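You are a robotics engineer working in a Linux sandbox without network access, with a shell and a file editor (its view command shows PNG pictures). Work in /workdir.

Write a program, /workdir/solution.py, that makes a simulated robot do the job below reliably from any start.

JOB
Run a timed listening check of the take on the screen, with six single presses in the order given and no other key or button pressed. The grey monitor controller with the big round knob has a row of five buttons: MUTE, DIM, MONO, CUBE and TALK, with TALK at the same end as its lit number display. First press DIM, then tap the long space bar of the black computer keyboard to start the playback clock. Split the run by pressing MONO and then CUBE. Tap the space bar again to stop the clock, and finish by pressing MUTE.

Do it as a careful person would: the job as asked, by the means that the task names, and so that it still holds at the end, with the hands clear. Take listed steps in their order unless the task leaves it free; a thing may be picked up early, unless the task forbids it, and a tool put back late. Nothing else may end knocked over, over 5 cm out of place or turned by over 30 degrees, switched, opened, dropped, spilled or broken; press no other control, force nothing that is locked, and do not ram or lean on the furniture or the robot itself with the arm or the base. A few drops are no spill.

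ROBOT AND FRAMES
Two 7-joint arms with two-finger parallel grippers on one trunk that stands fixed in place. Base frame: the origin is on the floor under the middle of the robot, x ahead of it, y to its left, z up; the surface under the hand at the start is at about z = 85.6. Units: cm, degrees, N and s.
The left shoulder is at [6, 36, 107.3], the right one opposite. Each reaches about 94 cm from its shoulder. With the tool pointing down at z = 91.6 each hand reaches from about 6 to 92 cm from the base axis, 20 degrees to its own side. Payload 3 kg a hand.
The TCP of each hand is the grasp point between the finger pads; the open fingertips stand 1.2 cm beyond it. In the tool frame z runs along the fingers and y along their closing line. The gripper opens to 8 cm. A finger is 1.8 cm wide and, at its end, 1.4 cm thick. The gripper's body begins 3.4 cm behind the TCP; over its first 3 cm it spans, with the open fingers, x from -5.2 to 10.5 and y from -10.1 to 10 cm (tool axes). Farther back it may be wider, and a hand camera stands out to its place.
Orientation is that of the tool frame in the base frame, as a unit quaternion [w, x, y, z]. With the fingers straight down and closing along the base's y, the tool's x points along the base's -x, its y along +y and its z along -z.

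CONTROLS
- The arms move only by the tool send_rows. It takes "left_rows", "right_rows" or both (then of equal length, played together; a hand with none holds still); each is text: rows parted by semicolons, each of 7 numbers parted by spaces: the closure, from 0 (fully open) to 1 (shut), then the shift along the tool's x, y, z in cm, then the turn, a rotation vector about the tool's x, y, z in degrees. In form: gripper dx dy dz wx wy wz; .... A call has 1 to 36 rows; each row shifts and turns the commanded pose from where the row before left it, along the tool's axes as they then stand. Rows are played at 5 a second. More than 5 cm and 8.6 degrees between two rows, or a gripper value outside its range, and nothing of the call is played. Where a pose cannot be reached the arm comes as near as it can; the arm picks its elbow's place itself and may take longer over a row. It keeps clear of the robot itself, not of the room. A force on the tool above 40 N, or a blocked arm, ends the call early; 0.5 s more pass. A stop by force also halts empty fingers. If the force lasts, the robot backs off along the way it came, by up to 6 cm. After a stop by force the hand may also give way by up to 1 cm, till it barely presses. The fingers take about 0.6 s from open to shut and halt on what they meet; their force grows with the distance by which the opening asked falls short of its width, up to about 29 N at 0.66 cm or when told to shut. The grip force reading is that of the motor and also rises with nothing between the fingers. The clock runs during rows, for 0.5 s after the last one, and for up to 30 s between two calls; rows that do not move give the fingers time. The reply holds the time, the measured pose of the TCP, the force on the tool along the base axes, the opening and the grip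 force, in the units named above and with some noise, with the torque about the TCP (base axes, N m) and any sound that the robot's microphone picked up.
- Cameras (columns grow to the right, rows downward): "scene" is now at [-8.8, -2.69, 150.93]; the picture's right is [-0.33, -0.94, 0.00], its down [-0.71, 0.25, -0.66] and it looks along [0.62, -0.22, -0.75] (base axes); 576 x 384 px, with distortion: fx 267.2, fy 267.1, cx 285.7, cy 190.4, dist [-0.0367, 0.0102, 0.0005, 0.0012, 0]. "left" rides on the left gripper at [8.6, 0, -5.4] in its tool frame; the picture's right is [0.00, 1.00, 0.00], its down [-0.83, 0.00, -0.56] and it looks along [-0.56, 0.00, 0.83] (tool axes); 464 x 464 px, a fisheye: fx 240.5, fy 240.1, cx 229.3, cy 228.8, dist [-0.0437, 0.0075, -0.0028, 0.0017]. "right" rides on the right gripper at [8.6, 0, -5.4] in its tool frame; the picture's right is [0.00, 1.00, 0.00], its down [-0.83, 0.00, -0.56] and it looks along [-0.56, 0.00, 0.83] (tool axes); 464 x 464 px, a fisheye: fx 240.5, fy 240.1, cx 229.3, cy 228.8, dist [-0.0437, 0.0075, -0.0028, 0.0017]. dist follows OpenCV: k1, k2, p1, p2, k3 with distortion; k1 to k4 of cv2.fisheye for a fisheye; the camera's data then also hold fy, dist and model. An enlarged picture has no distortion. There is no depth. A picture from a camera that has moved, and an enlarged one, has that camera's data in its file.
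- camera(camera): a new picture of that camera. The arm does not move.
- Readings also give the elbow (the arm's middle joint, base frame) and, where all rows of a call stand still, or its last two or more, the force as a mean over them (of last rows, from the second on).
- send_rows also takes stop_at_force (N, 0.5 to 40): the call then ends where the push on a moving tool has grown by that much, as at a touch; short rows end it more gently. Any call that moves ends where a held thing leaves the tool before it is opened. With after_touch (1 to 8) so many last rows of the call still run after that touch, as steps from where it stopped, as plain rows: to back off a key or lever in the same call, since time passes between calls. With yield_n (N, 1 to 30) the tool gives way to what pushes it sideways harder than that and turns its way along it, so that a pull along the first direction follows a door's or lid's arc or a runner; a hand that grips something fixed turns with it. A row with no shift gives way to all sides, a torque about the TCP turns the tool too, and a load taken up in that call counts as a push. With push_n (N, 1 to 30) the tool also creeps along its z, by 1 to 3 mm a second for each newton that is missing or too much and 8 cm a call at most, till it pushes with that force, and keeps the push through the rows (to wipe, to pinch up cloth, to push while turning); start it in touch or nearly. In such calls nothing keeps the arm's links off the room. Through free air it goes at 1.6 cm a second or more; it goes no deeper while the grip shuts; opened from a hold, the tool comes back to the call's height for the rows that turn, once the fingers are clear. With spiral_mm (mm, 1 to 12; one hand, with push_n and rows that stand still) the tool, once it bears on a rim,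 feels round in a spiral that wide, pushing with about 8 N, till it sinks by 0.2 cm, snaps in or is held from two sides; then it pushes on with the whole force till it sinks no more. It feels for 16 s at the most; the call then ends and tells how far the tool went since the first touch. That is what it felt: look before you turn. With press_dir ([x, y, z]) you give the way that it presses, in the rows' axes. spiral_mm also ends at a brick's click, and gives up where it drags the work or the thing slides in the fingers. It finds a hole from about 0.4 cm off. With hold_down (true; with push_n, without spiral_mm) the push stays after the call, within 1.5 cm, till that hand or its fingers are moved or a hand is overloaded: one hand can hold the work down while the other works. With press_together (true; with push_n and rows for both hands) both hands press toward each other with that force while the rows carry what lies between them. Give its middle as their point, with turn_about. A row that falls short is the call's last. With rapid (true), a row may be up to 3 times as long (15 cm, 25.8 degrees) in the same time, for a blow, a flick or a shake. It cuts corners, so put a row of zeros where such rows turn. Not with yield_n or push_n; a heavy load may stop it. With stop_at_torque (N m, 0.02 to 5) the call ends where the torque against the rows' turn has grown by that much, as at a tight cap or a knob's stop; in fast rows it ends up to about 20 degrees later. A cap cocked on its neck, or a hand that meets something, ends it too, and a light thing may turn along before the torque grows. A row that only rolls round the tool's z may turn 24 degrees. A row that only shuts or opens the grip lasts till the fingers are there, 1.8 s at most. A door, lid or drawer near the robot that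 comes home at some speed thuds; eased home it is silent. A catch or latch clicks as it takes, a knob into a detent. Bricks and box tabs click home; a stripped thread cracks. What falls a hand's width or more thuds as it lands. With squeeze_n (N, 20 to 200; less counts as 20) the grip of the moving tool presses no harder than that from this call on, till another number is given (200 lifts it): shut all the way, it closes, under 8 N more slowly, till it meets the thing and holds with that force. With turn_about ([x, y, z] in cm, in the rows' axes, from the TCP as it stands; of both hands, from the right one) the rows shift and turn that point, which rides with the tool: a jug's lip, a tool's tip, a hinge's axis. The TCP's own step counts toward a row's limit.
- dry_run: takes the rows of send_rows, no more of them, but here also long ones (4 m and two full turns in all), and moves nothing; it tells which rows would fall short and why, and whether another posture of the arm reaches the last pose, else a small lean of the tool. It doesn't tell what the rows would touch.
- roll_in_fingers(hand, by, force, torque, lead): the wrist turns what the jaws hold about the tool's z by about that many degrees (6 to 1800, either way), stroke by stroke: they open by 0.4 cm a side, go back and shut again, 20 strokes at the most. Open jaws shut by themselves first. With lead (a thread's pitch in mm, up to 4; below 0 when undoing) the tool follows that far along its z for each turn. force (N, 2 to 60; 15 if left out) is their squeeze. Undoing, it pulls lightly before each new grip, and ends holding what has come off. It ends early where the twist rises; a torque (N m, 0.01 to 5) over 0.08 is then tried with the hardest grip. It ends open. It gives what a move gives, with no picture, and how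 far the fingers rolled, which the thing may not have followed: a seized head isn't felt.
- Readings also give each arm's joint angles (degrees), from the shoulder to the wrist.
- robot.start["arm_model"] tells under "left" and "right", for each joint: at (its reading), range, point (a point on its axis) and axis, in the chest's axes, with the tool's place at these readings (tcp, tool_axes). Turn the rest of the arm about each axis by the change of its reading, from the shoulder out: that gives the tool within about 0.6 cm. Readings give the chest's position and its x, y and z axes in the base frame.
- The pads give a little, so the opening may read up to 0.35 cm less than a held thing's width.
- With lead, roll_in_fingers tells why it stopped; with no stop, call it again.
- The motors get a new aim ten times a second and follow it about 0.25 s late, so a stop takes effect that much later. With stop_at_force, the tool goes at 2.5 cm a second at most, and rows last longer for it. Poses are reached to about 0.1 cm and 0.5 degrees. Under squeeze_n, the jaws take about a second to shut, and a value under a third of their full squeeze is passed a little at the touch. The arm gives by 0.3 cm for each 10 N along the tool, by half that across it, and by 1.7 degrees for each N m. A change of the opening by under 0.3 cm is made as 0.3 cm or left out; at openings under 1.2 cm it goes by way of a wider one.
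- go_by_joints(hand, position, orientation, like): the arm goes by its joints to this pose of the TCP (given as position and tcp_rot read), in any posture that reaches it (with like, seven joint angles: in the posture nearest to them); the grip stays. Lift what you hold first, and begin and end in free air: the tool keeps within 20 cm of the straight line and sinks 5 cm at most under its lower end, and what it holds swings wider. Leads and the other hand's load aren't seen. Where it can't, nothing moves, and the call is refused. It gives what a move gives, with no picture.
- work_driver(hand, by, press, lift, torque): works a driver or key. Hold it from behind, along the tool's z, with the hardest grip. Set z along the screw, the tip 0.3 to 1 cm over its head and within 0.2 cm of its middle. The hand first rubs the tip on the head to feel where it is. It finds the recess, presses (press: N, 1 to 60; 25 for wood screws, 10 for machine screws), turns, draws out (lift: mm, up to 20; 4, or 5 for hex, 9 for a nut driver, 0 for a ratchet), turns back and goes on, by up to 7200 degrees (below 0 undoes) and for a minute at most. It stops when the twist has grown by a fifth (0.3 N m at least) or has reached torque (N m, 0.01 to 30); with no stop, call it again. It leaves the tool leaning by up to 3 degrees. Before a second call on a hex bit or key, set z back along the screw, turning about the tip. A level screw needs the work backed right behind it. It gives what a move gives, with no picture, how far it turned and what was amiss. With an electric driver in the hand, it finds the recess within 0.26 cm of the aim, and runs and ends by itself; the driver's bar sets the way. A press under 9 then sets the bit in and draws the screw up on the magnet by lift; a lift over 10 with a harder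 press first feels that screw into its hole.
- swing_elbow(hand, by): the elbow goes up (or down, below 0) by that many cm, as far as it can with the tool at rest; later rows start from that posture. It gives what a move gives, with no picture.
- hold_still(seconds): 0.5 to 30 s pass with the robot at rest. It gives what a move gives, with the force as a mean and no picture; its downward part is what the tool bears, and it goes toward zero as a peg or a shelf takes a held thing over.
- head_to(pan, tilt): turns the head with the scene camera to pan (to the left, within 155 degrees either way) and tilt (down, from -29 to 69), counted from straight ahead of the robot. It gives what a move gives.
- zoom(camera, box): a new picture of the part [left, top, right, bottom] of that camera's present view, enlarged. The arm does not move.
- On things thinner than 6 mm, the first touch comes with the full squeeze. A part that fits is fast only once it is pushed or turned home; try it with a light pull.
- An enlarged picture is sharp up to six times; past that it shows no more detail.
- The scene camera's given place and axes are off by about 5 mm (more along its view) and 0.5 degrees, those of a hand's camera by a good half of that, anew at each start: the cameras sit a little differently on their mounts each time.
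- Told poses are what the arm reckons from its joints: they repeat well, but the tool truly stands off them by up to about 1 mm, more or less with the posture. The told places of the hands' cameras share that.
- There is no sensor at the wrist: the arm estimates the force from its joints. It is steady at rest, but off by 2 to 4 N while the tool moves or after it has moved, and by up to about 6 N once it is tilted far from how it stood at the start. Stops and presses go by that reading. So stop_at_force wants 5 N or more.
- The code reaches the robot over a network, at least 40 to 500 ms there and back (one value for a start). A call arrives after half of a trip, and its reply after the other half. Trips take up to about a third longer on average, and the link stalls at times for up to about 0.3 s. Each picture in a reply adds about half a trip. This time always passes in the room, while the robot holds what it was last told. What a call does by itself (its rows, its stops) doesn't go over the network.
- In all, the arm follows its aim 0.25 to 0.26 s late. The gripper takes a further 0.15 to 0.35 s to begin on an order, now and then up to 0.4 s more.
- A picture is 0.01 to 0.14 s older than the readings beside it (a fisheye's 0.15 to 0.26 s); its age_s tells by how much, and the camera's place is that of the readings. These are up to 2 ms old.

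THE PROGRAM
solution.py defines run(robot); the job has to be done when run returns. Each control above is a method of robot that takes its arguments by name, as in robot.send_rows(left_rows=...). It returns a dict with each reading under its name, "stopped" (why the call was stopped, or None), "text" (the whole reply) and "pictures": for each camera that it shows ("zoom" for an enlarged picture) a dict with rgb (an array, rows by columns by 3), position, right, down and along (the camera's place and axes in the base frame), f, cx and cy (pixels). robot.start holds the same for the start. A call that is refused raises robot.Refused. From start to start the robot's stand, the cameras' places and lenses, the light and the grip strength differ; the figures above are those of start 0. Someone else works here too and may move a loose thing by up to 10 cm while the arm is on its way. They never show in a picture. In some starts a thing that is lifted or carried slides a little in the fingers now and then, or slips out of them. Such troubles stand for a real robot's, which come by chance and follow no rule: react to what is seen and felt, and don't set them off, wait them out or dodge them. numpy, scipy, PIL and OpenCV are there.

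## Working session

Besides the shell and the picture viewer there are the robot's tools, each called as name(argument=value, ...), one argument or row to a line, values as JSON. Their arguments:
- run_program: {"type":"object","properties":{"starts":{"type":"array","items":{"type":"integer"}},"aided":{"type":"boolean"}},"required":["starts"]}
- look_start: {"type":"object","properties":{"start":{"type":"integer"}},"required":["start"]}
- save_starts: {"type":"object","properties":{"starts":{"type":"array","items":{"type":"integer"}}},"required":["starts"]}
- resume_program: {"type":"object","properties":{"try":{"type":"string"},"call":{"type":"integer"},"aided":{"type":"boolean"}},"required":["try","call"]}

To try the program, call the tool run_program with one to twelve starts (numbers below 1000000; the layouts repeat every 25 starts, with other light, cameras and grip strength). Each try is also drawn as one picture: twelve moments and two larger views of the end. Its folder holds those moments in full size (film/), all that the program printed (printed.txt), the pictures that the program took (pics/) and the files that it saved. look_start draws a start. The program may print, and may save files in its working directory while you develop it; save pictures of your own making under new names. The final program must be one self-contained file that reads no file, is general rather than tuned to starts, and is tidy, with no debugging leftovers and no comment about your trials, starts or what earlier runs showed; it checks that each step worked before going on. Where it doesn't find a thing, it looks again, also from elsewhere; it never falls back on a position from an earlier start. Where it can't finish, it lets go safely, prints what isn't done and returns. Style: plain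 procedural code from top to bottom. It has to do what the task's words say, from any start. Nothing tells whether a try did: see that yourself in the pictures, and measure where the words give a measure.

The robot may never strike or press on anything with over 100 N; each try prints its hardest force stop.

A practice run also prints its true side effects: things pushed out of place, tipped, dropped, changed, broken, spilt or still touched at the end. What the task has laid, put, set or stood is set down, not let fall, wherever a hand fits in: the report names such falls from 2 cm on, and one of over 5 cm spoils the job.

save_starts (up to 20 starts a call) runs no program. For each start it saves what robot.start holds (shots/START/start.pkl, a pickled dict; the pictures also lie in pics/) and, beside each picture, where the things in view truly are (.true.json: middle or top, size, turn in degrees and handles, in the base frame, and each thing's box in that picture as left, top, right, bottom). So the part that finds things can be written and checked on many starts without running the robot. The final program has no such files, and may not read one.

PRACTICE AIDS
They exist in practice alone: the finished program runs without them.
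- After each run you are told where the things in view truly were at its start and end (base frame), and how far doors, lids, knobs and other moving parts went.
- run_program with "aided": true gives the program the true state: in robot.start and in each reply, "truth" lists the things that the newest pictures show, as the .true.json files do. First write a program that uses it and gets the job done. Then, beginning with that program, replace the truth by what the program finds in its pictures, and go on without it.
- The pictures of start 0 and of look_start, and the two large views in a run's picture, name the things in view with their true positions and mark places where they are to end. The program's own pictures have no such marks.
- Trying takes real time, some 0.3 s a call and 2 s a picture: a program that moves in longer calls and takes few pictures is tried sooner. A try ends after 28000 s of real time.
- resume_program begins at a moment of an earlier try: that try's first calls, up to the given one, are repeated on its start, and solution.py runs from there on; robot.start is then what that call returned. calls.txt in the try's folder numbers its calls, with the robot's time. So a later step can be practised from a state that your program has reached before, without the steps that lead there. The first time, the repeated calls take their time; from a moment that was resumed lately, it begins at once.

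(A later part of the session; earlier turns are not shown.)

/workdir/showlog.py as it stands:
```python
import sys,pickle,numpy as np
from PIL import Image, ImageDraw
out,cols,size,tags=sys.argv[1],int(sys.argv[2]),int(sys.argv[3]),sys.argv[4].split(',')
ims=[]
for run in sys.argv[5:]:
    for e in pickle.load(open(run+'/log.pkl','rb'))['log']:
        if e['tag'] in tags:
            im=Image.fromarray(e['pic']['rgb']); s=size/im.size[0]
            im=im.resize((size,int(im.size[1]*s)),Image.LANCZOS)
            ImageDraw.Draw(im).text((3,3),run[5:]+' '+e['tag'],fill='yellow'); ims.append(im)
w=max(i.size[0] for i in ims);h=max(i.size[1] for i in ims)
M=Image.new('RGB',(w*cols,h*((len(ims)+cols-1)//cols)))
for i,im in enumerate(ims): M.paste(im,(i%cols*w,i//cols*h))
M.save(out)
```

View /tmp/a.png

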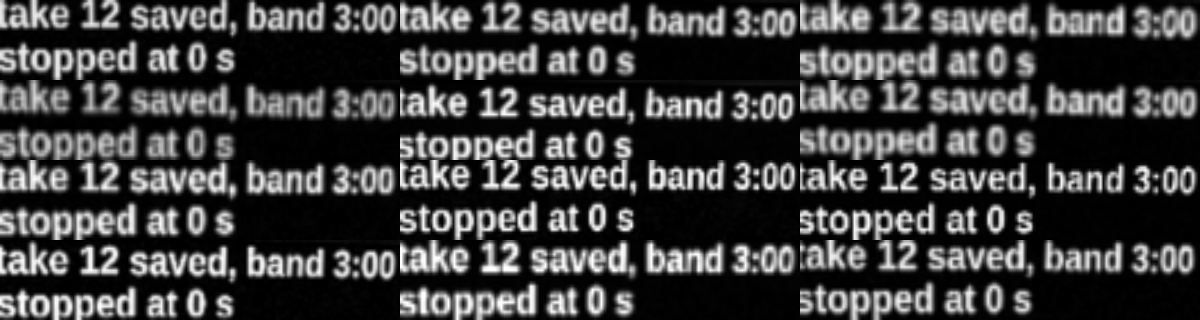

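run_program(
  starts=[6,7,9,10,11,12],
)

```text
start 6: the program crashed; ended at 7 s after 4 calls; force stops 0; side effects: none; picture: runs/017_start6/film.png
truly, at the start (base frame, cm): dim button middle [36.7, 6.3, 89.4], slid to -0.0 (shut 0.0, open 0.2); Space key middle [53.7, -24.0, 87.3], slid to -0.0 (shut 0.0, open 0.3); mono button middle [36.7, 3.9, 89.4], slid to -0.0 (shut 0.0, open 0.2); cube button middle [36.7, 1.5, 89.4], slid to -0.0 (shut 0.0, open 0.2); mute button middle [36.7, 8.7, 89.4], slid to -0.0 (shut 0.0, open 0.2); power sequencer main button middle [75.2, 29.1, 108.8], slid to -0.0 (shut 0.0, open 0.2); power sequencer desk button middle [75.2, 27.0, 108.8], slid to -0.0 (shut 0.0, open 0.2); power sequencer rack button middle [75.2, 24.9, 108.8], slid to -0.0 (shut 0.0, open 0.2); power sequencer valve button middle [75.2, 22.8, 108.8], slid to -0.0 (shut 0.0, open 0.2); audio interface pad button middle [75.2, 28.0, 105.7], slid to -0.0 (shut 0.0, open 0.2); audio interface tone button middle [75.2, 29.7, 105.7], slid to -0.0 (shut 0.0, open 0.2); audio interface gain knob middle [74.5, 32.4, 105.0], turned to 0.0 degrees (shut -135.0, open 135.0); power sequencer amp button middle [75.2, 20.6, 108.8], slid to -0.0 (shut 0.0, open 0.2); audio interface meter button middle [75.2, 28.0, 103.8], slid to -0.0 (shut 0.0, open 0.2); audio interface link button middle [75.2, 29.7, 103.8], slid to -0.0 (shut 0.0, open 0.2); upper equaliser gain knob middle [74.5, -23.7, 109.5], turned to -68.0 degrees (shut -135.0, open 135.0)
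truly, at the end (base frame, cm): dim button middle [36.7, 6.3, 89.4], slid to -0.0 (shut 0.0, open 0.2); Space key middle [53.7, -24.0, 87.3], slid to -0.0 (shut 0.0, open 0.3); mono button middle [36.7, 3.9, 89.4], slid to -0.0 (shut 0.0, open 0.2); cube button middle [36.7, 1.5, 89.4], slid to -0.0 (shut 0.0, open 0.2); mute button middle [36.7, 8.7, 89.4], slid to -0.0 (shut 0.0, open 0.2); guitar pick middle [39.0, 46.7, 85.7], turned 10.0 degrees; front valve middle [60.5, 44.3, 94.7], turned -90.0 degrees; spare valve middle [51.3, 32.7, 91.7], turned -86.0 degrees; Menu key middle [54.0, -35.7, 87.3], slid to -0.0 (shut 0.0, open 0.3); Sys key middle [53.9, -33.4, 87.3], slid to -0.0 (shut 0.0, open 0.3); right Ctrl key middle [54.1, -38.1, 87.3], slid to -0.0 (shut 0.0, open 0.3); right Alt key middle [53.9, -31.0, 87.3], slid to -0.0 (shut 0.0, open 0.3); Left key middle [54.1, -40.8, 87.3], slid to -0.0 (shut 0.0, open 0.3); slash key middle [55.8, -33.1, 87.3], slid to -0.0 (shut 0.0, open 0.3); right Shift key middle [55.9, -36.6, 87.3], slid to -0.0 (shut 0.0, open 0.3); Down key middle [54.2, -42.6, 87.3], slid to -0.0 (shut 0.0, open 0.3)
truly, parts that move: dim button slides from 0 (shut) to 2 (open) mm: -0 at the start, -0 to -0 on the way, -0 at the end; Space key slides from 0 (shut) to 3 (open) mm: -0 at the start, -0 to -0 on the way, -0 at the end; mono button slides from 0 (shut) to 2 (open) mm: -0 at the start, -0 to -0 on the way, -0 at the end; cube button slides from 0 (shut) to 2 (open) mm: -0 at the start, -0 to -0 on the way, -0 at the end; mute button slides from 0 (shut) to 2 (open) mm: -0 at the start, -0 to -0 on the way, -0 at the end; power sequencer main button slides from 0 (shut) to 2 (open) mm: -0 at the start, -0 to -0 on the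 way, -0 at the end; power sequencer desk button slides from 0 (shut) to 2 (open) mm: -0 at the start, -0 to -0 on the way, -0 at the end; power sequencer rack button slides from 0 (shut) to 2 (open) mm: -0 at the start, -0 to -0 on the way, -0 at the end
{}
Traceback (most recent call last):
  File "solution.py", line 468, in run
    plain_run(P())
    ~~~~~~~~~^^^^^
  File "solution.py", line 431, in run
    press_once(robot, name)
    ~~~~~~~~~~^^^^^^^^^^^^^
  File "solution.py", line 410, in press_once
    touch, attitude, lamp = hover_over(robot, name)
                            ~~~~~~~~~~^^^^^^^^^^^^^
  File "solution.py", line 377, in hover_over
    lamps = go_over(robot, CONTROLLER)
  File "solution.py", line 323, in go_over
    known = measure(robot, device)
  File "solution.py", line 297, in measure
    middle, yaw = find_on_desk(robot, device)
                  ~~~~~~~~~~~~^^^^^^^^^^^^^^^
  File "solution.py", line 199, in find_on_desk
    score, middle, yaw = match_sketch(robot.camera(camera='scene')['pictures']['scene'], device)
                                      ~~~~~~~~~~~~^^^^^^^^^^^^^^^^
  File "solution.py", line 464, in g
    LOG.append(dict(loc, tag=tag, pic=list(r['pictures'].values())[0], err=state['mount_error'], t=r['time_s']))
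                                                                                                   ~^^^^^^^^^^
KeyError: 'time_s'

start 7: the program crashed; ended at 7 s after 4 calls; force stops 0; side effects: none; picture: runs/017_start7/film.png
truly, at the start (base frame, cm): dim button middle [41.7, 11.3, 89.4], slid to -0.0 (shut 0.0, open 0.2); Space key middle [58.7, -19.0, 87.3], slid to -0.0 (shut 0.0, open 0.3); mono button middle [41.7, 8.9, 89.4], slid to -0.0 (shut 0.0, open 0.2); cube button middle [41.7, 6.5, 89.4], slid to -0.0 (shut 0.0, open 0.2); mute button middle [41.7, 13.7, 89.4], slid to -0.0 (shut 0.0, open 0.2); spare valve middle [56.3, 37.7, 91.7], turned -86.0 degrees; power sequencer desk button middle [80.2, 31.9, 108.8], slid to -0.0 (shut 0.0, open 0.2); power sequencer rack button middle [80.2, 29.8, 108.8], slid to -0.0 (shut 0.0, open 0.2); power sequencer main button middle [80.2, 34.0, 108.8], slid to -0.0 (shut 0.0, open 0.2); power sequencer valve button middle [80.2, 27.7, 108.8], slid to -0.0 (shut 0.0, open 0.2); audio interface pad button middle [80.2, 32.9, 105.7], slid to -0.0 (shut 0.0, open 0.2); audio interface tone button middle [80.2, 34.6, 105.7], slid to -0.0 (shut 0.0, open 0.2); valve stand middle [56.5, 35.0, 87.0], turned -86.0 degrees; audio interface gain knob middle [79.5, 37.4, 105.0], turned to 0.0 degrees (shut -135.0, open 135.0); power sequencer amp button middle [80.2, 25.6, 108.8], slid to -0.0 (shut 0.0, open 0.2); audio interface meter button middle [80.2, 32.9, 103.8], slid to -0.0 (shut 0.0, open 0.2)
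truly, at the end (base frame, cm): dim button middle [41.7, 11.3, 89.4], slid to -0.0 (shut 0.0, open 0.2); Space key middle [58.7, -19.0, 87.3], slid to -0.0 (shut 0.0, open 0.3); mono button middle [41.7, 8.9, 89.4], slid to -0.0 (shut 0.0, open 0.2); cube button middle [41.7, 6.5, 89.4], slid to -0.0 (shut 0.0, open 0.2); mute button middle [41.7, 13.7, 89.4], slid to -0.0 (shut 0.0, open 0.2); guitar pick middle [44.0, 51.7, 85.7], turned 10.0 degrees; spare valve middle [56.3, 37.7, 91.7], turned -86.0 degrees; front valve middle [65.5, 49.3, 94.7], turned -90.0 degrees; Left key middle [59.1, -35.8, 87.3], slid to -0.0 (shut 0.0, open 0.3); right Ctrl key middle [59.0, -33.1, 87.3], slid to -0.0 (shut 0.0, open 0.3); Down key middle [59.2, -37.7, 87.3], slid to -0.0 (shut 0.0, open 0.3); Menu key middle [59.0, -30.8, 87.3], slid to -0.0 (shut 0.0, open 0.3); Right key middle [59.2, -39.5, 87.3], slid to -0.0 (shut 0.0, open 0.3); Sys key middle [58.9, -28.4, 87.3], slid to -0.0 (shut 0.0, open 0.3); valve stand middle [56.5, 35.0, 87.0], turned -86.0 degrees; right Alt key middle [58.9, -26.1, 87.3], slid to -0.0 (shut 0.0, open 0.3)
truly, parts that move: dim button slides from 0 (shut) to 2 (open) mm: -0 at the start, -0 to -0 on the way, -0 at the end; Space key slides from 0 (shut) to 3 (open) mm: -0 at the start, -0 to -0 on the way, -0 at the end; mono button slides from 0 (shut) to 2 (open) mm: -0 at the start, -0 to -0 on the way, -0 at the end; cube button slides from 0 (shut) to 2 (open) mm: -0 at the start, -0 to -0 on the way, -0 at the end; mute button slides from 0 (shut) to 2 (open) mm: -0 at the start, -0 to -0 on the way, -0 at the end; power sequencer desk button slides from 0 (shut) to 2 (open) mm: -0 at the start, -0 to -0 on the way, -0 at the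 end; power sequencer rack button slides from 0 (shut) to 2 (open) mm: -0 at the start, -0 to -0 on the way, -0 at the end; power sequencer main button slides from 0 (shut) to 2 (open) mm: -0 at the start, -0 to -0 on the way, -0 at the end
{}
Traceback (most recent call last):
  File "solution.py", line 468, in run
    plain_run(P())
    ~~~~~~~~~^^^^^
  File "solution.py", line 431, in run
    press_once(robot, name)
    ~~~~~~~~~~^^^^^^^^^^^^^
  File "solution.py", line 410, in press_once
    touch, attitude, lamp = hover_over(robot, name)
                            ~~~~~~~~~~^^^^^^^^^^^^^
  File "solution.py", line 377, in hover_over
    lamps = go_over(robot, CONTROLLER)
  File "solution.py", line 323, in go_over
    known = measure(robot, device)
  File "solution.py", line 297, in measure
    middle, yaw = find_on_desk(robot, device)
                  ~~~~~~~~~~~~^^^^^^^^^^^^^^^
  File "solution.py", line 199, in find_on_desk
    score, middle, yaw = match_sketch(robot.camera(camera='scene')['pictures']['scene'], device)
                                      ~~~~~~~~~~~~^^^^^^^^^^^^^^^^
  File "solution.py", line 464, in g
    LOG.append(dict(loc, tag=tag, pic=list(r['pictures'].values())[0], err=state['mount_error'], t=r['time_s']))
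                                                                                                   ~^^^^^^^^^^
KeyError: 'time_s'

start 9: the program crashed; ended at 6 s after 4 calls; force stops 0; side effects: none; picture: runs/017_start9/film.png
truly, at the start (base frame, cm): dim button middle [36.7, 6.3, 89.4], slid to -0.0 (shut 0.0, open 0.2); Space key middle [53.7, -24.0, 87.3], slid to -0.0 (shut 0.0, open 0.3); mono button middle [36.7, 3.9, 89.4], slid to -0.0 (shut 0.0, open 0.2); cube button middle [36.7, 1.5, 89.4], slid to -0.0 (shut 0.0, open 0.2); mute button middle [36.7, 8.7, 89.4], slid to -0.0 (shut 0.0, open 0.2); upper equaliser gain knob middle [74.5, -23.7, 109.5], turned to -68.0 degrees (shut -135.0, open 135.0); upper equaliser low knob middle [74.5, -27.7, 109.4], turned to 0.0 degrees (shut -135.0, open 135.0); upper equaliser phase button middle [75.2, -20.2, 108.8], slid to -0.0 (shut 0.0, open 0.2); upper equaliser line button middle [75.2, -18.5, 108.8], slid to -0.0 (shut 0.0, open 0.2); lower equaliser gain knob middle [74.5, -23.7, 105.1], turned to 0.0 degrees (shut -135.0, open 135.0); upper equaliser input knob middle [74.5, -15.5, 109.4], turned to 0.0 degrees (shut -135.0, open 135.0); upper equaliser mid knob middle [74.5, -31.7, 109.4], turned to 0.0 degrees (shut -135.0, open 135.0); lower equaliser low knob middle [74.5, -27.7, 105.1], turned to 68.0 degrees (shut -135.0, open 135.0); lower equaliser input knob middle [74.5, -15.5, 105.2], turned to -68.0 degrees (shut -135.0, open 135.0); lower equaliser mid knob middle [74.5, -31.7, 105.1], turned to 0.0 degrees (shut -135.0, open 135.0); upper equaliser high knob middle [74.5, -35.7, 109.4], turned to 0.0 degrees (shut -135.0, open 135.0)
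truly, at the end (base frame, cm): dim button middle [36.7, 6.3, 89.4], slid to -0.0 (shut 0.0, open 0.2); Space key middle [53.7, -24.0, 87.3], slid to -0.0 (shut 0.0, open 0.3); mono button middle [36.7, 3.9, 89.4], slid to -0.0 (shut 0.0, open 0.2); cube button middle [36.7, 1.5, 89.4], slid to -0.0 (shut 0.0, open 0.2); mute button middle [36.7, 8.7, 89.4], slid to -0.0 (shut 0.0, open 0.2); guitar pick middle [39.0, 46.7, 85.7], turned 10.0 degrees; front valve middle [60.5, 44.3, 94.7], turned -90.0 degrees; spare valve middle [51.3, 32.7, 91.7], turned -86.0 degrees; Menu key middle [54.0, -35.8, 87.3], slid to -0.0 (shut 0.0, open 0.3); Sys key middle [53.9, -33.4, 87.3], slid to -0.0 (shut 0.0, open 0.3); right Ctrl key middle [54.0, -38.1, 87.3], slid to -0.0 (shut 0.0, open 0.3); right Alt key middle [53.9, -31.1, 87.3], slid to -0.0 (shut 0.0, open 0.3); Left key middle [54.1, -40.8, 87.3], slid to -0.0 (shut 0.0, open 0.3); slash key middle [55.8, -33.1, 87.3], slid to -0.0 (shut 0.0, open 0.3); right Shift key middle [55.9, -36.6, 87.3], slid to -0.0 (shut 0.0, open 0.3); Down key middle [54.2, -42.7, 87.3], slid to -0.0 (shut 0.0, open 0.3)
truly, parts that move: dim button slides from 0 (shut) to 2 (open) mm: -0 at the start, -0 to -0 on the way, -0 at the end; Space key slides from 0 (shut) to 3 (open) mm: -0 at the start, -0 to -0 on the way, -0 at the end; mono button slides from 0 (shut) to 2 (open) mm: -0 at the start, -0 to -0 on the way, -0 at the end; cube button slides from 0 (shut) to 2 (open) mm: -0 at the start, -0 to -0 on the way, -0 at the end; mute button slides from 0 (shut) to 2 (open) mm: -0 at the start, -0 to -0 on the way, -0 at the end; upper equaliser gain knob turns from -135 (shut) to 135 (open) degrees: -68 at the start, -68 to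 -68 on the way, -68 at the end; upper equaliser low knob turns from -135 (shut) to 135 (open) degrees: 0 at the start, 0 to 0 on the way, 0 at the end; upper equaliser phase button slides from 0 (shut) to 2 (open) mm: -0 at the start, -0 to -0 on the way, -0 at the end
{}
Traceback (most recent call last):
  File "solution.py", line 468, in run
    plain_run(P())
    ~~~~~~~~~^^^^^
  File "solution.py", line 431, in run
    press_once(robot, name)
    ~~~~~~~~~~^^^^^^^^^^^^^
  File "solution.py", line 410, in press_once
    touch, attitude, lamp = hover_over(robot, name)
                            ~~~~~~~~~~^^^^^^^^^^^^^
  File "solution.py", line 377, in hover_over
    lamps = go_over(robot, CONTROLLER)
  File "solution.py", line 323, in go_over
    known = measure(robot, device)
  File "solution.py", line 297, in measure
    middle, yaw = find_on_desk(robot, device)
                  ~~~~~~~~~~~~^^^^^^^^^^^^^^^
  File "solution.py", line 199, in find_on_desk
    score, middle, yaw = match_sketch(robot.camera(camera='scene')['pictures']['scene'], device)
                                      ~~~~~~~~~~~~^^^^^^^^^^^^^^^^
  File "solution.py", line 464, in g
    LOG.append(dict(loc, tag=tag, pic=list(r['pictures'].values())[0], err=state['mount_error'], t=r['time_s']))
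                                                                                                   ~^^^^^^^^^^
KeyError: 'time_s'

start 10: the program crashed; ended at 6 s after 4 calls; force stops 0; side effects: none; picture: runs/017_start10/film.png
truly, at the start (base frame, cm): dim button middle [41.7, 11.3, 89.4], slid to -0.0 (shut 0.0, open 0.2); Space key middle [58.7, -19.0, 87.3], slid to -0.0 (shut 0.0, open 0.3); mono button middle [41.7, 8.9, 89.4], slid to -0.0 (shut 0.0, open 0.2); cube button middle [41.7, 6.5, 89.4], slid to -0.0 (shut 0.0, open 0.2); mute button middle [41.7, 13.7, 89.4], slid to -0.0 (shut 0.0, open 0.2); upper equaliser low knob middle [79.5, -22.7, 109.4], turned to 0.0 degrees (shut -135.0, open 135.0); upper equaliser gain knob middle [79.5, -18.7, 109.5], turned to -68.0 degrees (shut -135.0, open 135.0); lower equaliser low knob middle [79.5, -22.7, 105.1], turned to 68.0 degrees (shut -135.0, open 135.0); lower equaliser gain knob middle [79.5, -18.7, 105.1], turned to 0.0 degrees (shut -135.0, open 135.0); upper equaliser mid knob middle [79.5, -26.7, 109.4], turned to 0.0 degrees (shut -135.0, open 135.0); lower equaliser mid knob middle [79.5, -26.7, 105.1], turned to 0.0 degrees (shut -135.0, open 135.0); left compressor output knob middle [79.5, -19.8, 100.6], turned to 40.0 degrees (shut -135.0, open 135.0); lower equaliser phase button middle [80.2, -15.2, 104.6], slid to -0.0 (shut 0.0, open 0.2); upper equaliser high knob middle [79.5, -30.7, 109.4], turned to 0.0 degrees (shut -135.0, open 135.0); lower equaliser high knob middle [79.5, -30.7, 105.2], turned to -68.0 degrees (shut -135.0, open 135.0); lower equaliser line button middle [80.2, -13.5, 104.6], slid to -0.0 (shut 0.0, open 0.2)
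truly, at the end (base frame, cm): dim button middle [41.7, 11.3, 89.4], slid to -0.0 (shut 0.0, open 0.2); Space key middle [58.7, -19.0, 87.3], slid to -0.0 (shut 0.0, open 0.3); mono button middle [41.7, 8.9, 89.4], slid to -0.0 (shut 0.0, open 0.2); cube button middle [41.7, 6.5, 89.4], slid to -0.0 (shut 0.0, open 0.2); mute button middle [41.7, 13.7, 89.4], slid to -0.0 (shut 0.0, open 0.2); guitar pick middle [44.0, 51.7, 85.7], turned 10.0 degrees; spare valve middle [56.3, 37.7, 91.7], turned -86.0 degrees; front valve middle [65.5, 49.3, 94.7], turned -90.0 degrees; Left key middle [59.1, -35.8, 87.3], slid to -0.0 (shut 0.0, open 0.3); right Ctrl key middle [59.0, -33.1, 87.3], slid to -0.0 (shut 0.0, open 0.3); Down key middle [59.2, -37.7, 87.3], slid to -0.0 (shut 0.0, open 0.3); Menu key middle [59.0, -30.8, 87.3], slid to -0.0 (shut 0.0, open 0.3); Right key middle [59.2, -39.5, 87.3], slid to -0.0 (shut 0.0, open 0.3); Sys key middle [58.9, -28.4, 87.3], slid to -0.0 (shut 0.0, open 0.3); valve stand middle [56.5, 35.0, 87.0], turned -86.0 degrees; number pad 0 key middle [59.3, -42.9, 87.3], slid to -0.0 (shut 0.0, open 0.3)
truly, parts that move: dim button slides from 0 (shut) to 2 (open) mm: -0 at the start, -0 to -0 on the way, -0 at the end; Space key slides from 0 (shut) to 3 (open) mm: -0 at the start, -0 to -0 on the way, -0 at the end; mono button slides from 0 (shut) to 2 (open) mm: -0 at the start, -0 to -0 on the way, -0 at the end; cube button slides from 0 (shut) to 2 (open) mm: -0 at the start, -0 to -0 on the way, -0 at the end; mute button slides from 0 (shut) to 2 (open) mm: -0 at the start, -0 to -0 on the way, -0 at the end; upper equaliser low knob turns from -135 (shut) to 135 (open) degrees: 0 at the start, 0 to 0 on the way, 0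 at the end; upper equaliser gain knob turns from -135 (shut) to 135 (open) degrees: -68 at the start, -68 to -68 on the way, -68 at the end; lower equaliser low knob turns from -135 (shut) to 135 (open) degrees: 68 at the start, 68 to 68 on the way, 68 at the end
{}
Traceback (most recent call last):
  File "solution.py", line 468, in run
    plain_run(P())
    ~~~~~~~~~^^^^^
  File "solution.py", line 431, in run
    press_once(robot, name)
    ~~~~~~~~~~^^^^^^^^^^^^^
  File "solution.py", line 410, in press_once
    touch, attitude, lamp = hover_over(robot, name)
                            ~~~~~~~~~~^^^^^^^^^^^^^
  File "solution.py", line 377, in hover_over
    lamps = go_over(robot, CONTROLLER)
  File "solution.py", line 323, in go_over
    known = measure(robot, device)
  File "solution.py", line 297, in measure
    middle, yaw = find_on_desk(robot, device)
                  ~~~~~~~~~~~~^^^^^^^^^^^^^^^
  File "solution.py", line 199, in find_on_desk
    score, middle, yaw = match_sketch(robot.camera(camera='scene')['pictures']['scene'], device)
                                      ~~~~~~~~~~~~^^^^^^^^^^^^^^^^
  File "solution.py", line 464, in g
    LOG.append(dict(loc, tag=tag, pic=list(r['pictures'].values())[0], err=state['mount_error'], t=r['time_s']))
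                                                                                                   ~^^^^^^^^^^
KeyError: 'time_s'

start 11: the program crashed; ended at 6 s after 4 calls; force stops 0; side effects: none; picture: runs/017_start11/film.png
truly, at the start (base frame, cm): dim button middle [36.7, 11.3, 89.4], slid to -0.0 (shut 0.0, open 0.2); Space key middle [53.7, -19.0, 87.3], slid to -0.0 (shut 0.0, open 0.3); mono button middle [36.7, 8.9, 89.4], slid to -0.0 (shut 0.0, open 0.2); cube button middle [36.7, 6.5, 89.4], slid to -0.0 (shut 0.0, open 0.2); mute button middle [36.7, 13.7, 89.4], slid to -0.0 (shut 0.0, open 0.2); upper equaliser gain knob middle [74.5, -18.7, 109.5], turned to -68.0 degrees (shut -135.0, open 135.0); lower equaliser gain knob middle [74.5, -18.7, 105.1], turned to 0.0 degrees (shut -135.0, open 135.0); lower equaliser low knob middle [74.5, -22.7, 105.1], turned to 68.0 degrees (shut -135.0, open 135.0); lower equaliser mid knob middle [74.5, -26.7, 105.1], turned to 0.0 degrees (shut -135.0, open 135.0); upper equaliser phase button middle [75.2, -15.2, 108.8], slid to -0.0 (shut 0.0, open 0.2); left compressor output knob middle [74.5, -19.8, 100.6], turned to 40.0 degrees (shut -135.0, open 135.0); lower equaliser phase button middle [75.2, -15.2, 104.6], slid to -0.0 (shut 0.0, open 0.2); power sequencer main button middle [75.2, 34.0, 108.8], slid to -0.0 (shut 0.0, open 0.2); power sequencer desk button middle [75.2, 31.9, 108.8], slid to -0.0 (shut 0.0, open 0.2); left compressor release knob middle [74.5, -15.1, 100.7], turned to -68.0 degrees (shut -135.0, open 135.0); lower equaliser line button middle [75.2, -13.5, 104.6], slid to -0.0 (shut 0.0, open 0.2)
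truly, at the end (base frame, cm): dim button middle [36.7, 11.3, 89.4], slid to -0.0 (shut 0.0, open 0.2); Space key middle [53.7, -19.0, 87.3], slid to -0.0 (shut 0.0, open 0.3); mono button middle [36.7, 8.9, 89.4], slid to -0.0 (shut 0.0, open 0.2); cube button middle [36.7, 6.5, 89.4], slid to -0.0 (shut 0.0, open 0.2); mute button middle [36.7, 13.7, 89.4], slid to -0.0 (shut 0.0, open 0.2); spare valve middle [51.3, 37.7, 91.7], turned -86.0 degrees; guitar pick middle [39.0, 51.7, 85.7], turned 10.0 degrees; front valve middle [60.5, 49.3, 94.7], turned -90.0 degrees; Left key middle [54.1, -35.8, 87.3], slid to -0.0 (shut 0.0, open 0.3); right Ctrl key middle [54.0, -33.1, 87.3], slid to -0.0 (shut 0.0, open 0.3); Down key middle [54.2, -37.7, 87.3], slid to -0.0 (shut 0.0, open 0.3); Menu key middle [54.0, -30.8, 87.3], slid to -0.0 (shut 0.0, open 0.3); Right key middle [54.2, -39.5, 87.3], slid to -0.0 (shut 0.0, open 0.3); Sys key middle [53.9, -28.4, 87.3], slid to -0.0 (shut 0.0, open 0.3); valve stand middle [51.5, 35.0, 87.0], turned -86.0 degrees; Up key middle [56.0, -37.6, 87.3], slid to -0.0 (shut 0.0, open 0.3)
truly, parts that move: dim button slides from 0 (shut) to 2 (open) mm: -0 at the start, -0 to -0 on the way, -0 at the end; Space key slides from 0 (shut) to 3 (open) mm: -0 at the start, -0 to -0 on the way, -0 at the end; mono button slides from 0 (shut) to 2 (open) mm: -0 at the start, -0 to -0 on the way, -0 at the end; cube button slides from 0 (shut) to 2 (open) mm: -0 at the start, -0 to -0 on the way, -0 at the end; mute button slides from 0 (shut) to 2 (open) mm: -0 at the start, -0 to -0 on the way, -0 at the end; upper equaliser gain knob turns from -135 (shut) to 135 (open) degrees: -68 at the start, -68 to -68 on the way, -68 at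 the end; lower equaliser gain knob turns from -135 (shut) to 135 (open) degrees: 0 at the start, 0 to 0 on the way, 0 at the end; lower equaliser low knob turns from -135 (shut) to 135 (open) degrees: 68 at the start, 68 to 68 on the way, 68 at the end
{}
Traceback (most recent call last):
  File "solution.py", line 468, in run
    plain_run(P())
    ~~~~~~~~~^^^^^
  File "solution.py", line 431, in run
    press_once(robot, name)
    ~~~~~~~~~~^^^^^^^^^^^^^
  File "solution.py", line 410, in press_once
    touch, attitude, lamp = hover_over(robot, name)
                            ~~~~~~~~~~^^^^^^^^^^^^^
  File "solution.py", line 377, in hover_over
    lamps = go_over(robot, CONTROLLER)
  File "solution.py", line 323, in go_over
    known = measure(robot, device)
  File "solution.py", line 297, in measure
    middle, yaw = find_on_desk(robot, device)
                  ~~~~~~~~~~~~^^^^^^^^^^^^^^^
  File "solution.py", line 199, in find_on_desk
    score, middle, yaw = match_sketch(robot.camera(camera='scene')['pictures']['scene'], device)
                                      ~~~~~~~~~~~~^^^^^^^^^^^^^^^^
  File "solution.py", line 464, in g
    LOG.append(dict(loc, tag=tag, pic=list(r['pictures'].values())[0], err=state['mount_error'], t=r['time_s']))
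                                                                                                   ~^^^^^^^^^^
KeyError: 'time_s'

start 12: the program crashed; ended at 7 s after 4 calls; force stops 0; side effects: none; picture: runs/017_start12/film.png
truly, at the start (base frame, cm): dim button middle [36.7, 6.3, 89.4], slid to -0.0 (shut 0.0, open 0.2); Space key middle [53.7, -24.0, 87.3], slid to -0.0 (shut 0.0, open 0.3); mono button middle [36.7, 3.9, 89.4], slid to -0.0 (shut 0.0, open 0.2); cube button middle [36.7, 1.5, 89.4], slid to -0.0 (shut 0.0, open 0.2); mute button middle [36.7, 8.7, 89.4], slid to -0.0 (shut 0.0, open 0.2); upper equaliser gain knob middle [74.5, -23.7, 109.5], turned to -68.0 degrees (shut -135.0, open 135.0); upper equaliser phase button middle [75.2, -20.2, 108.8], slid to -0.0 (shut 0.0, open 0.2); upper equaliser input knob middle [74.5, -15.5, 109.4], turned to 0.0 degrees (shut -135.0, open 135.0); upper equaliser line button middle [75.2, -18.5, 108.8], slid to -0.0 (shut 0.0, open 0.2); lower equaliser gain knob middle [74.5, -23.7, 105.1], turned to 0.0 degrees (shut -135.0, open 135.0); upper equaliser low knob middle [74.5, -27.7, 109.4], turned to 0.0 degrees (shut -135.0, open 135.0); lower equaliser input knob middle [74.5, -15.5, 105.2], turned to -68.0 degrees (shut -135.0, open 135.0); lower equaliser phase button middle [75.2, -20.2, 104.6], slid to -0.0 (shut 0.0, open 0.2); lower equaliser line button middle [75.2, -18.5, 104.6], slid to -0.0 (shut 0.0, open 0.2); lower equaliser low knob middle [74.5, -27.7, 105.1], turned to 68.0 degrees (shut -135.0, open 135.0); left compressor release knob middle [74.5, -20.1, 100.7], turned to -68.0 degrees (shut -135.0, open 135.0)
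truly, at the end (base frame, cm): dim button middle [36.7, 6.3, 89.4], slid to -0.0 (shut 0.0, open 0.2); Space key middle [53.7, -24.0, 87.3], slid to -0.0 (shut 0.0, open 0.3); mono button middle [36.7, 3.9, 89.4], slid to -0.0 (shut 0.0, open 0.2); cube button middle [36.7, 1.5, 89.4], slid to -0.0 (shut 0.0, open 0.2); mute button middle [36.7, 8.7, 89.4], slid to -0.0 (shut 0.0, open 0.2); guitar pick middle [39.0, 46.7, 85.7], turned 10.0 degrees; front valve middle [60.5, 44.3, 94.7], turned -90.0 degrees; spare valve middle [51.3, 32.7, 91.7], turned -86.0 degrees; Menu key middle [54.0, -35.8, 87.3], slid to -0.0 (shut 0.0, open 0.3); Sys key middle [53.9, -33.4, 87.3], slid to -0.0 (shut 0.0, open 0.3); right Ctrl key middle [54.0, -38.1, 87.3], slid to -0.0 (shut 0.0, open 0.3); right Alt key middle [53.9, -31.1, 87.3], slid to -0.0 (shut 0.0, open 0.3); Left key middle [54.1, -40.8, 87.3], slid to -0.0 (shut 0.0, open 0.3); slash key middle [55.8, -33.1, 87.3], slid to -0.0 (shut 0.0, open 0.3); right Shift key middle [55.9, -36.6, 87.3], slid to -0.0 (shut 0.0, open 0.3); Down key middle [54.2, -42.7, 87.3], slid to -0.0 (shut 0.0, open 0.3)
truly, parts that move: dim button slides from 0 (shut) to 2 (open) mm: -0 at the start, -0 to -0 on the way, -0 at the end; Space key slides from 0 (shut) to 3 (open) mm: -0 at the start, -0 to -0 on the way, -0 at the end; mono button slides from 0 (shut) to 2 (open) mm: -0 at the start, -0 to -0 on the way, -0 at the end; cube button slides from 0 (shut) to 2 (open) mm: -0 at the start, -0 to -0 on the way, -0 at the end; mute button slides from 0 (shut) to 2 (open) mm: -0 at the start, -0 to -0 on the way, -0 at the end; upper equaliser gain knob turns from -135 (shut) to 135 (open) degrees: -68 at the start, -68 to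 -68 on the way, -68 at the end; upper equaliser phase button slides from 0 (shut) to 2 (open) mm: -0 at the start, -0 to -0 on the way, -0 at the end; upper equaliser input knob turns from -135 (shut) to 135 (open) degrees: 0 at the start, 0 to 0 on the way, 0 at the end
{}
Traceback (most recent call last):
  File "solution.py", line 468, in run
    plain_run(P())
    ~~~~~~~~~^^^^^
  File "solution.py", line 431, in run
    press_once(robot, name)
    ~~~~~~~~~~^^^^^^^^^^^^^
  File "solution.py", line 410, in press_once
    touch, attitude, lamp = hover_over(robot, name)
                            ~~~~~~~~~~^^^^^^^^^^^^^
  File "solution.py", line 377, in hover_over
    lamps = go_over(robot, CONTROLLER)
  File "solution.py", line 323, in go_over
    known = measure(robot, device)
  File "solution.py", line 297, in measure
    middle, yaw = find_on_desk(robot, device)
                  ~~~~~~~~~~~~^^^^^^^^^^^^^^^
  File "solution.py", line 199, in find_on_desk
    score, middle, yaw = match_sketch(robot.camera(camera='scene')['pictures']['scene'], device)
                                      ~~~~~~~~~~~~^^^^^^^^^^^^^^^^
  File "solution.py", line 464, in g
    LOG.append(dict(loc, tag=tag, pic=list(r['pictures'].values())[0], err=state['mount_error'], t=r['time_s']))
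                                                                                                   ~^^^^^^^^^^
KeyError: 'time_s'
```

```bash
cd /workdir && sed -i "s/t=r\['time_s'\]))/t=state['reply']['time_s']))/" dev.py && cat main.py dev.py > solution.py && grep -n "time_s" solution.py
```

```text
459:                        print(loc.get('name'), r['time_s'], r.get('heard'), r['stopped'], (r['right_position'] - loc['touch']).round(2) if 'touch' in loc else '', end=' | ')
464:                LOG.append(dict(loc, tag=tag, pic=list(r['pictures'].values())[0], err=state['mount_error'], t=state['reply']['time_s']))
```

run_program(
  starts=[9],
)

```text
start 9: the program ran to its end; ended at 136 s after 126 calls; force stops 0; side effects: none; picture: runs/018_start9/film.png
truly, at the start (base frame, cm): dim button middle [36.7, 6.3, 89.4], slid to -0.0 (shut 0.0, open 0.2); Space key middle [53.7, -24.0, 87.3], slid to -0.0 (shut 0.0, open 0.3); mono button middle [36.7, 3.9, 89.4], slid to -0.0 (shut 0.0, open 0.2); cube button middle [36.7, 1.5, 89.4], slid to -0.0 (shut 0.0, open 0.2); mute button middle [36.7, 8.7, 89.4], slid to -0.0 (shut 0.0, open 0.2); upper equaliser gain knob middle [74.5, -23.7, 109.5], turned to -68.0 degrees (shut -135.0, open 135.0); upper equaliser low knob middle [74.5, -27.7, 109.4], turned to 0.0 degrees (shut -135.0, open 135.0); upper equaliser phase button middle [75.2, -20.2, 108.8], slid to -0.0 (shut 0.0, open 0.2); upper equaliser line button middle [75.2, -18.5, 108.8], slid to -0.0 (shut 0.0, open 0.2); lower equaliser gain knob middle [74.5, -23.7, 105.1], turned to 0.0 degrees (shut -135.0, open 135.0); upper equaliser input knob middle [74.5, -15.5, 109.4], turned to 0.0 degrees (shut -135.0, open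 135.0); upper equaliser mid knob middle [74.5, -31.7, 109.4], turned to 0.0 degrees (shut -135.0, open 135.0); lower equaliser low knob middle [74.5, -27.7, 105.1], turned to 68.0 degrees (shut -135.0, open 135.0); lower equaliser input knob middle [74.5, -15.5, 105.2], turned to -68.0 degrees (shut -135.0, open 135.0); lower equaliser mid knob middle [74.5, -31.7, 105.1], turned to 0.0 degrees (shut -135.0, open 135.0); upper equaliser high knob middle [74.5, -35.7, 109.4], turned to 0.0 degrees (shut -135.0, open 135.0)
truly, at the end (base frame, cm): dim button middle [36.7, 6.3, 89.4], slid to -0.0 (shut 0.0, open 0.2); Space key middle [53.7, -24.0, 87.3], slid to -0.0 (shut 0.0, open 0.3); mono button middle [36.7, 3.9, 89.4], slid to -0.0 (shut 0.0, open 0.2); cube button middle [36.7, 1.5, 89.4], slid to -0.0 (shut 0.0, open 0.2); mute button middle [36.7, 8.7, 89.4], slid to -0.0 (shut 0.0, open 0.2); main volume knob middle [42.8, 4.3, 91.2], turned to -68.0 degrees (shut -135.0, open 135.0); talk button middle [36.7, -0.9, 89.4], slid to -0.0 (shut 0.0, open 0.2); monitor controller middle [42.1, 3.9, 88.5], turned -90.0 degrees; pick tin middle [42.5, 19.5, 86.7], turned -90.0 degrees; guitar pick middle [39.0, 46.7, 85.7], turned 10.0 degrees; front valve middle [60.5, 44.3, 94.7], turned -90.0 degrees; spare valve middle [51.3, 32.7, 91.7], turned -86.0 degrees; valve stand middle [51.5, 30.0, 87.0], turned -86.0 degrees; Ctrl key middle [53.4, -12.3, 87.3], slid to -0.0 (shut 0.0, open 0.3); Fn key middle [53.4, -14.6, 87.3], slid to -0.0 (shut 0.0, open 0.3); valve amplifier middle [65.0, 47.1, 92.1], turned -90.0 degrees
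truly, parts that move: dim button slides from 0 (shut) to 2 (open) mm: -0 at the start, -0 to 1 on the way, -0 at the end; Space key slides from 0 (shut) to 3 (open) mm: -0 at the start, -0 to 1.3 on the way, -0 at the end; mono button slides from 0 (shut) to 2 (open) mm: -0 at the start, -0 to 1 on the way, -0 at the end; cube button slides from 0 (shut) to 2 (open) mm: -0 at the start, -0 to 1 on the way, -0 at the end; mute button slides from 0 (shut) to 2 (open) mm: -0 at the start, -0 to 0.9 on the way, -0 at the end; upper equaliser gain knob turns from -135 (shut) to 135 (open) degrees: -68 at the start, -68 to -68 on the way, -68 at the end; upper equaliser low knob turns from -135 (shut) to 135 (open) degrees: 0 at the start, 0 to 0 on the way, 0 at the end; upper equaliser phase button slides from 0 (shut) to 2 (open) mm: -0 at the start, -0 to -0 on the way, -0 at the end
DIM 35.0 click None [ 0.03 -0.04 -0.05] | space bar 65.8 click None [ 0.06 -0.07 -0.06] | MONO 83.3 click None [0.02 0.07 0.01] | CUBE 97.7 click None [-0.    0.02 -0.02] | space bar 114.3 click None [ 0.05  0.02 -0.07] | MUTE 133.2 click None [ 0.1   0.02 -0.03] | Pressed in order: DIM, space bar, MONO, CUBE, space bar, MUTE.
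{'keyboard': [53.64, -24.12, 87.52], 'monitor controller': [38.2, 3.77, 89.46]}
```

View /workdir/runs/018_start9/film.png

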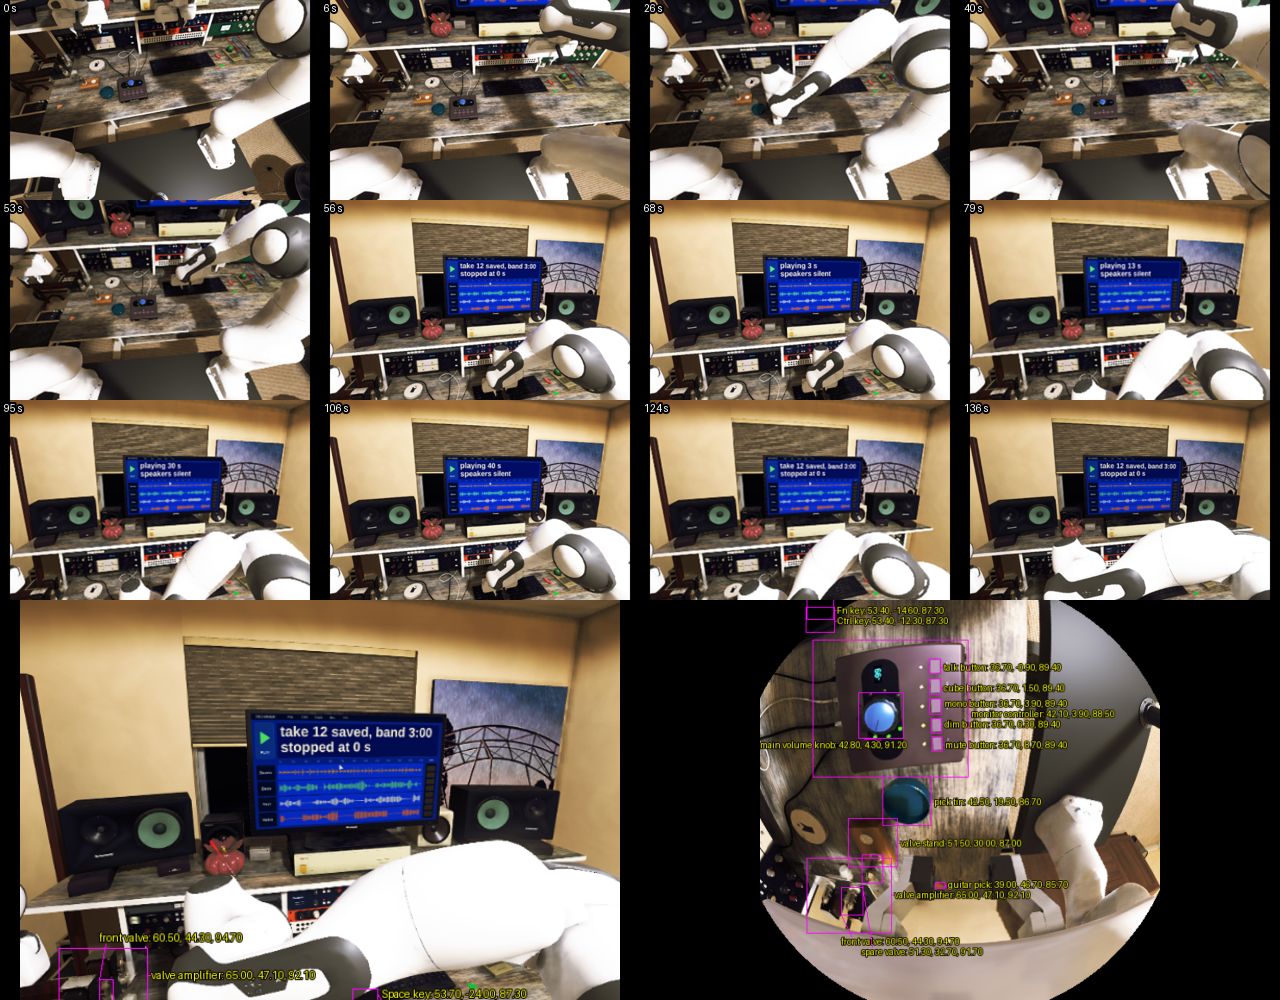

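```bash
cd /workdir && python showlog.py /tmp/a.png 6 300 kb,ctl,lamp_is_lit,clock_runs runs/018_start9
```

```text
(no output)
```

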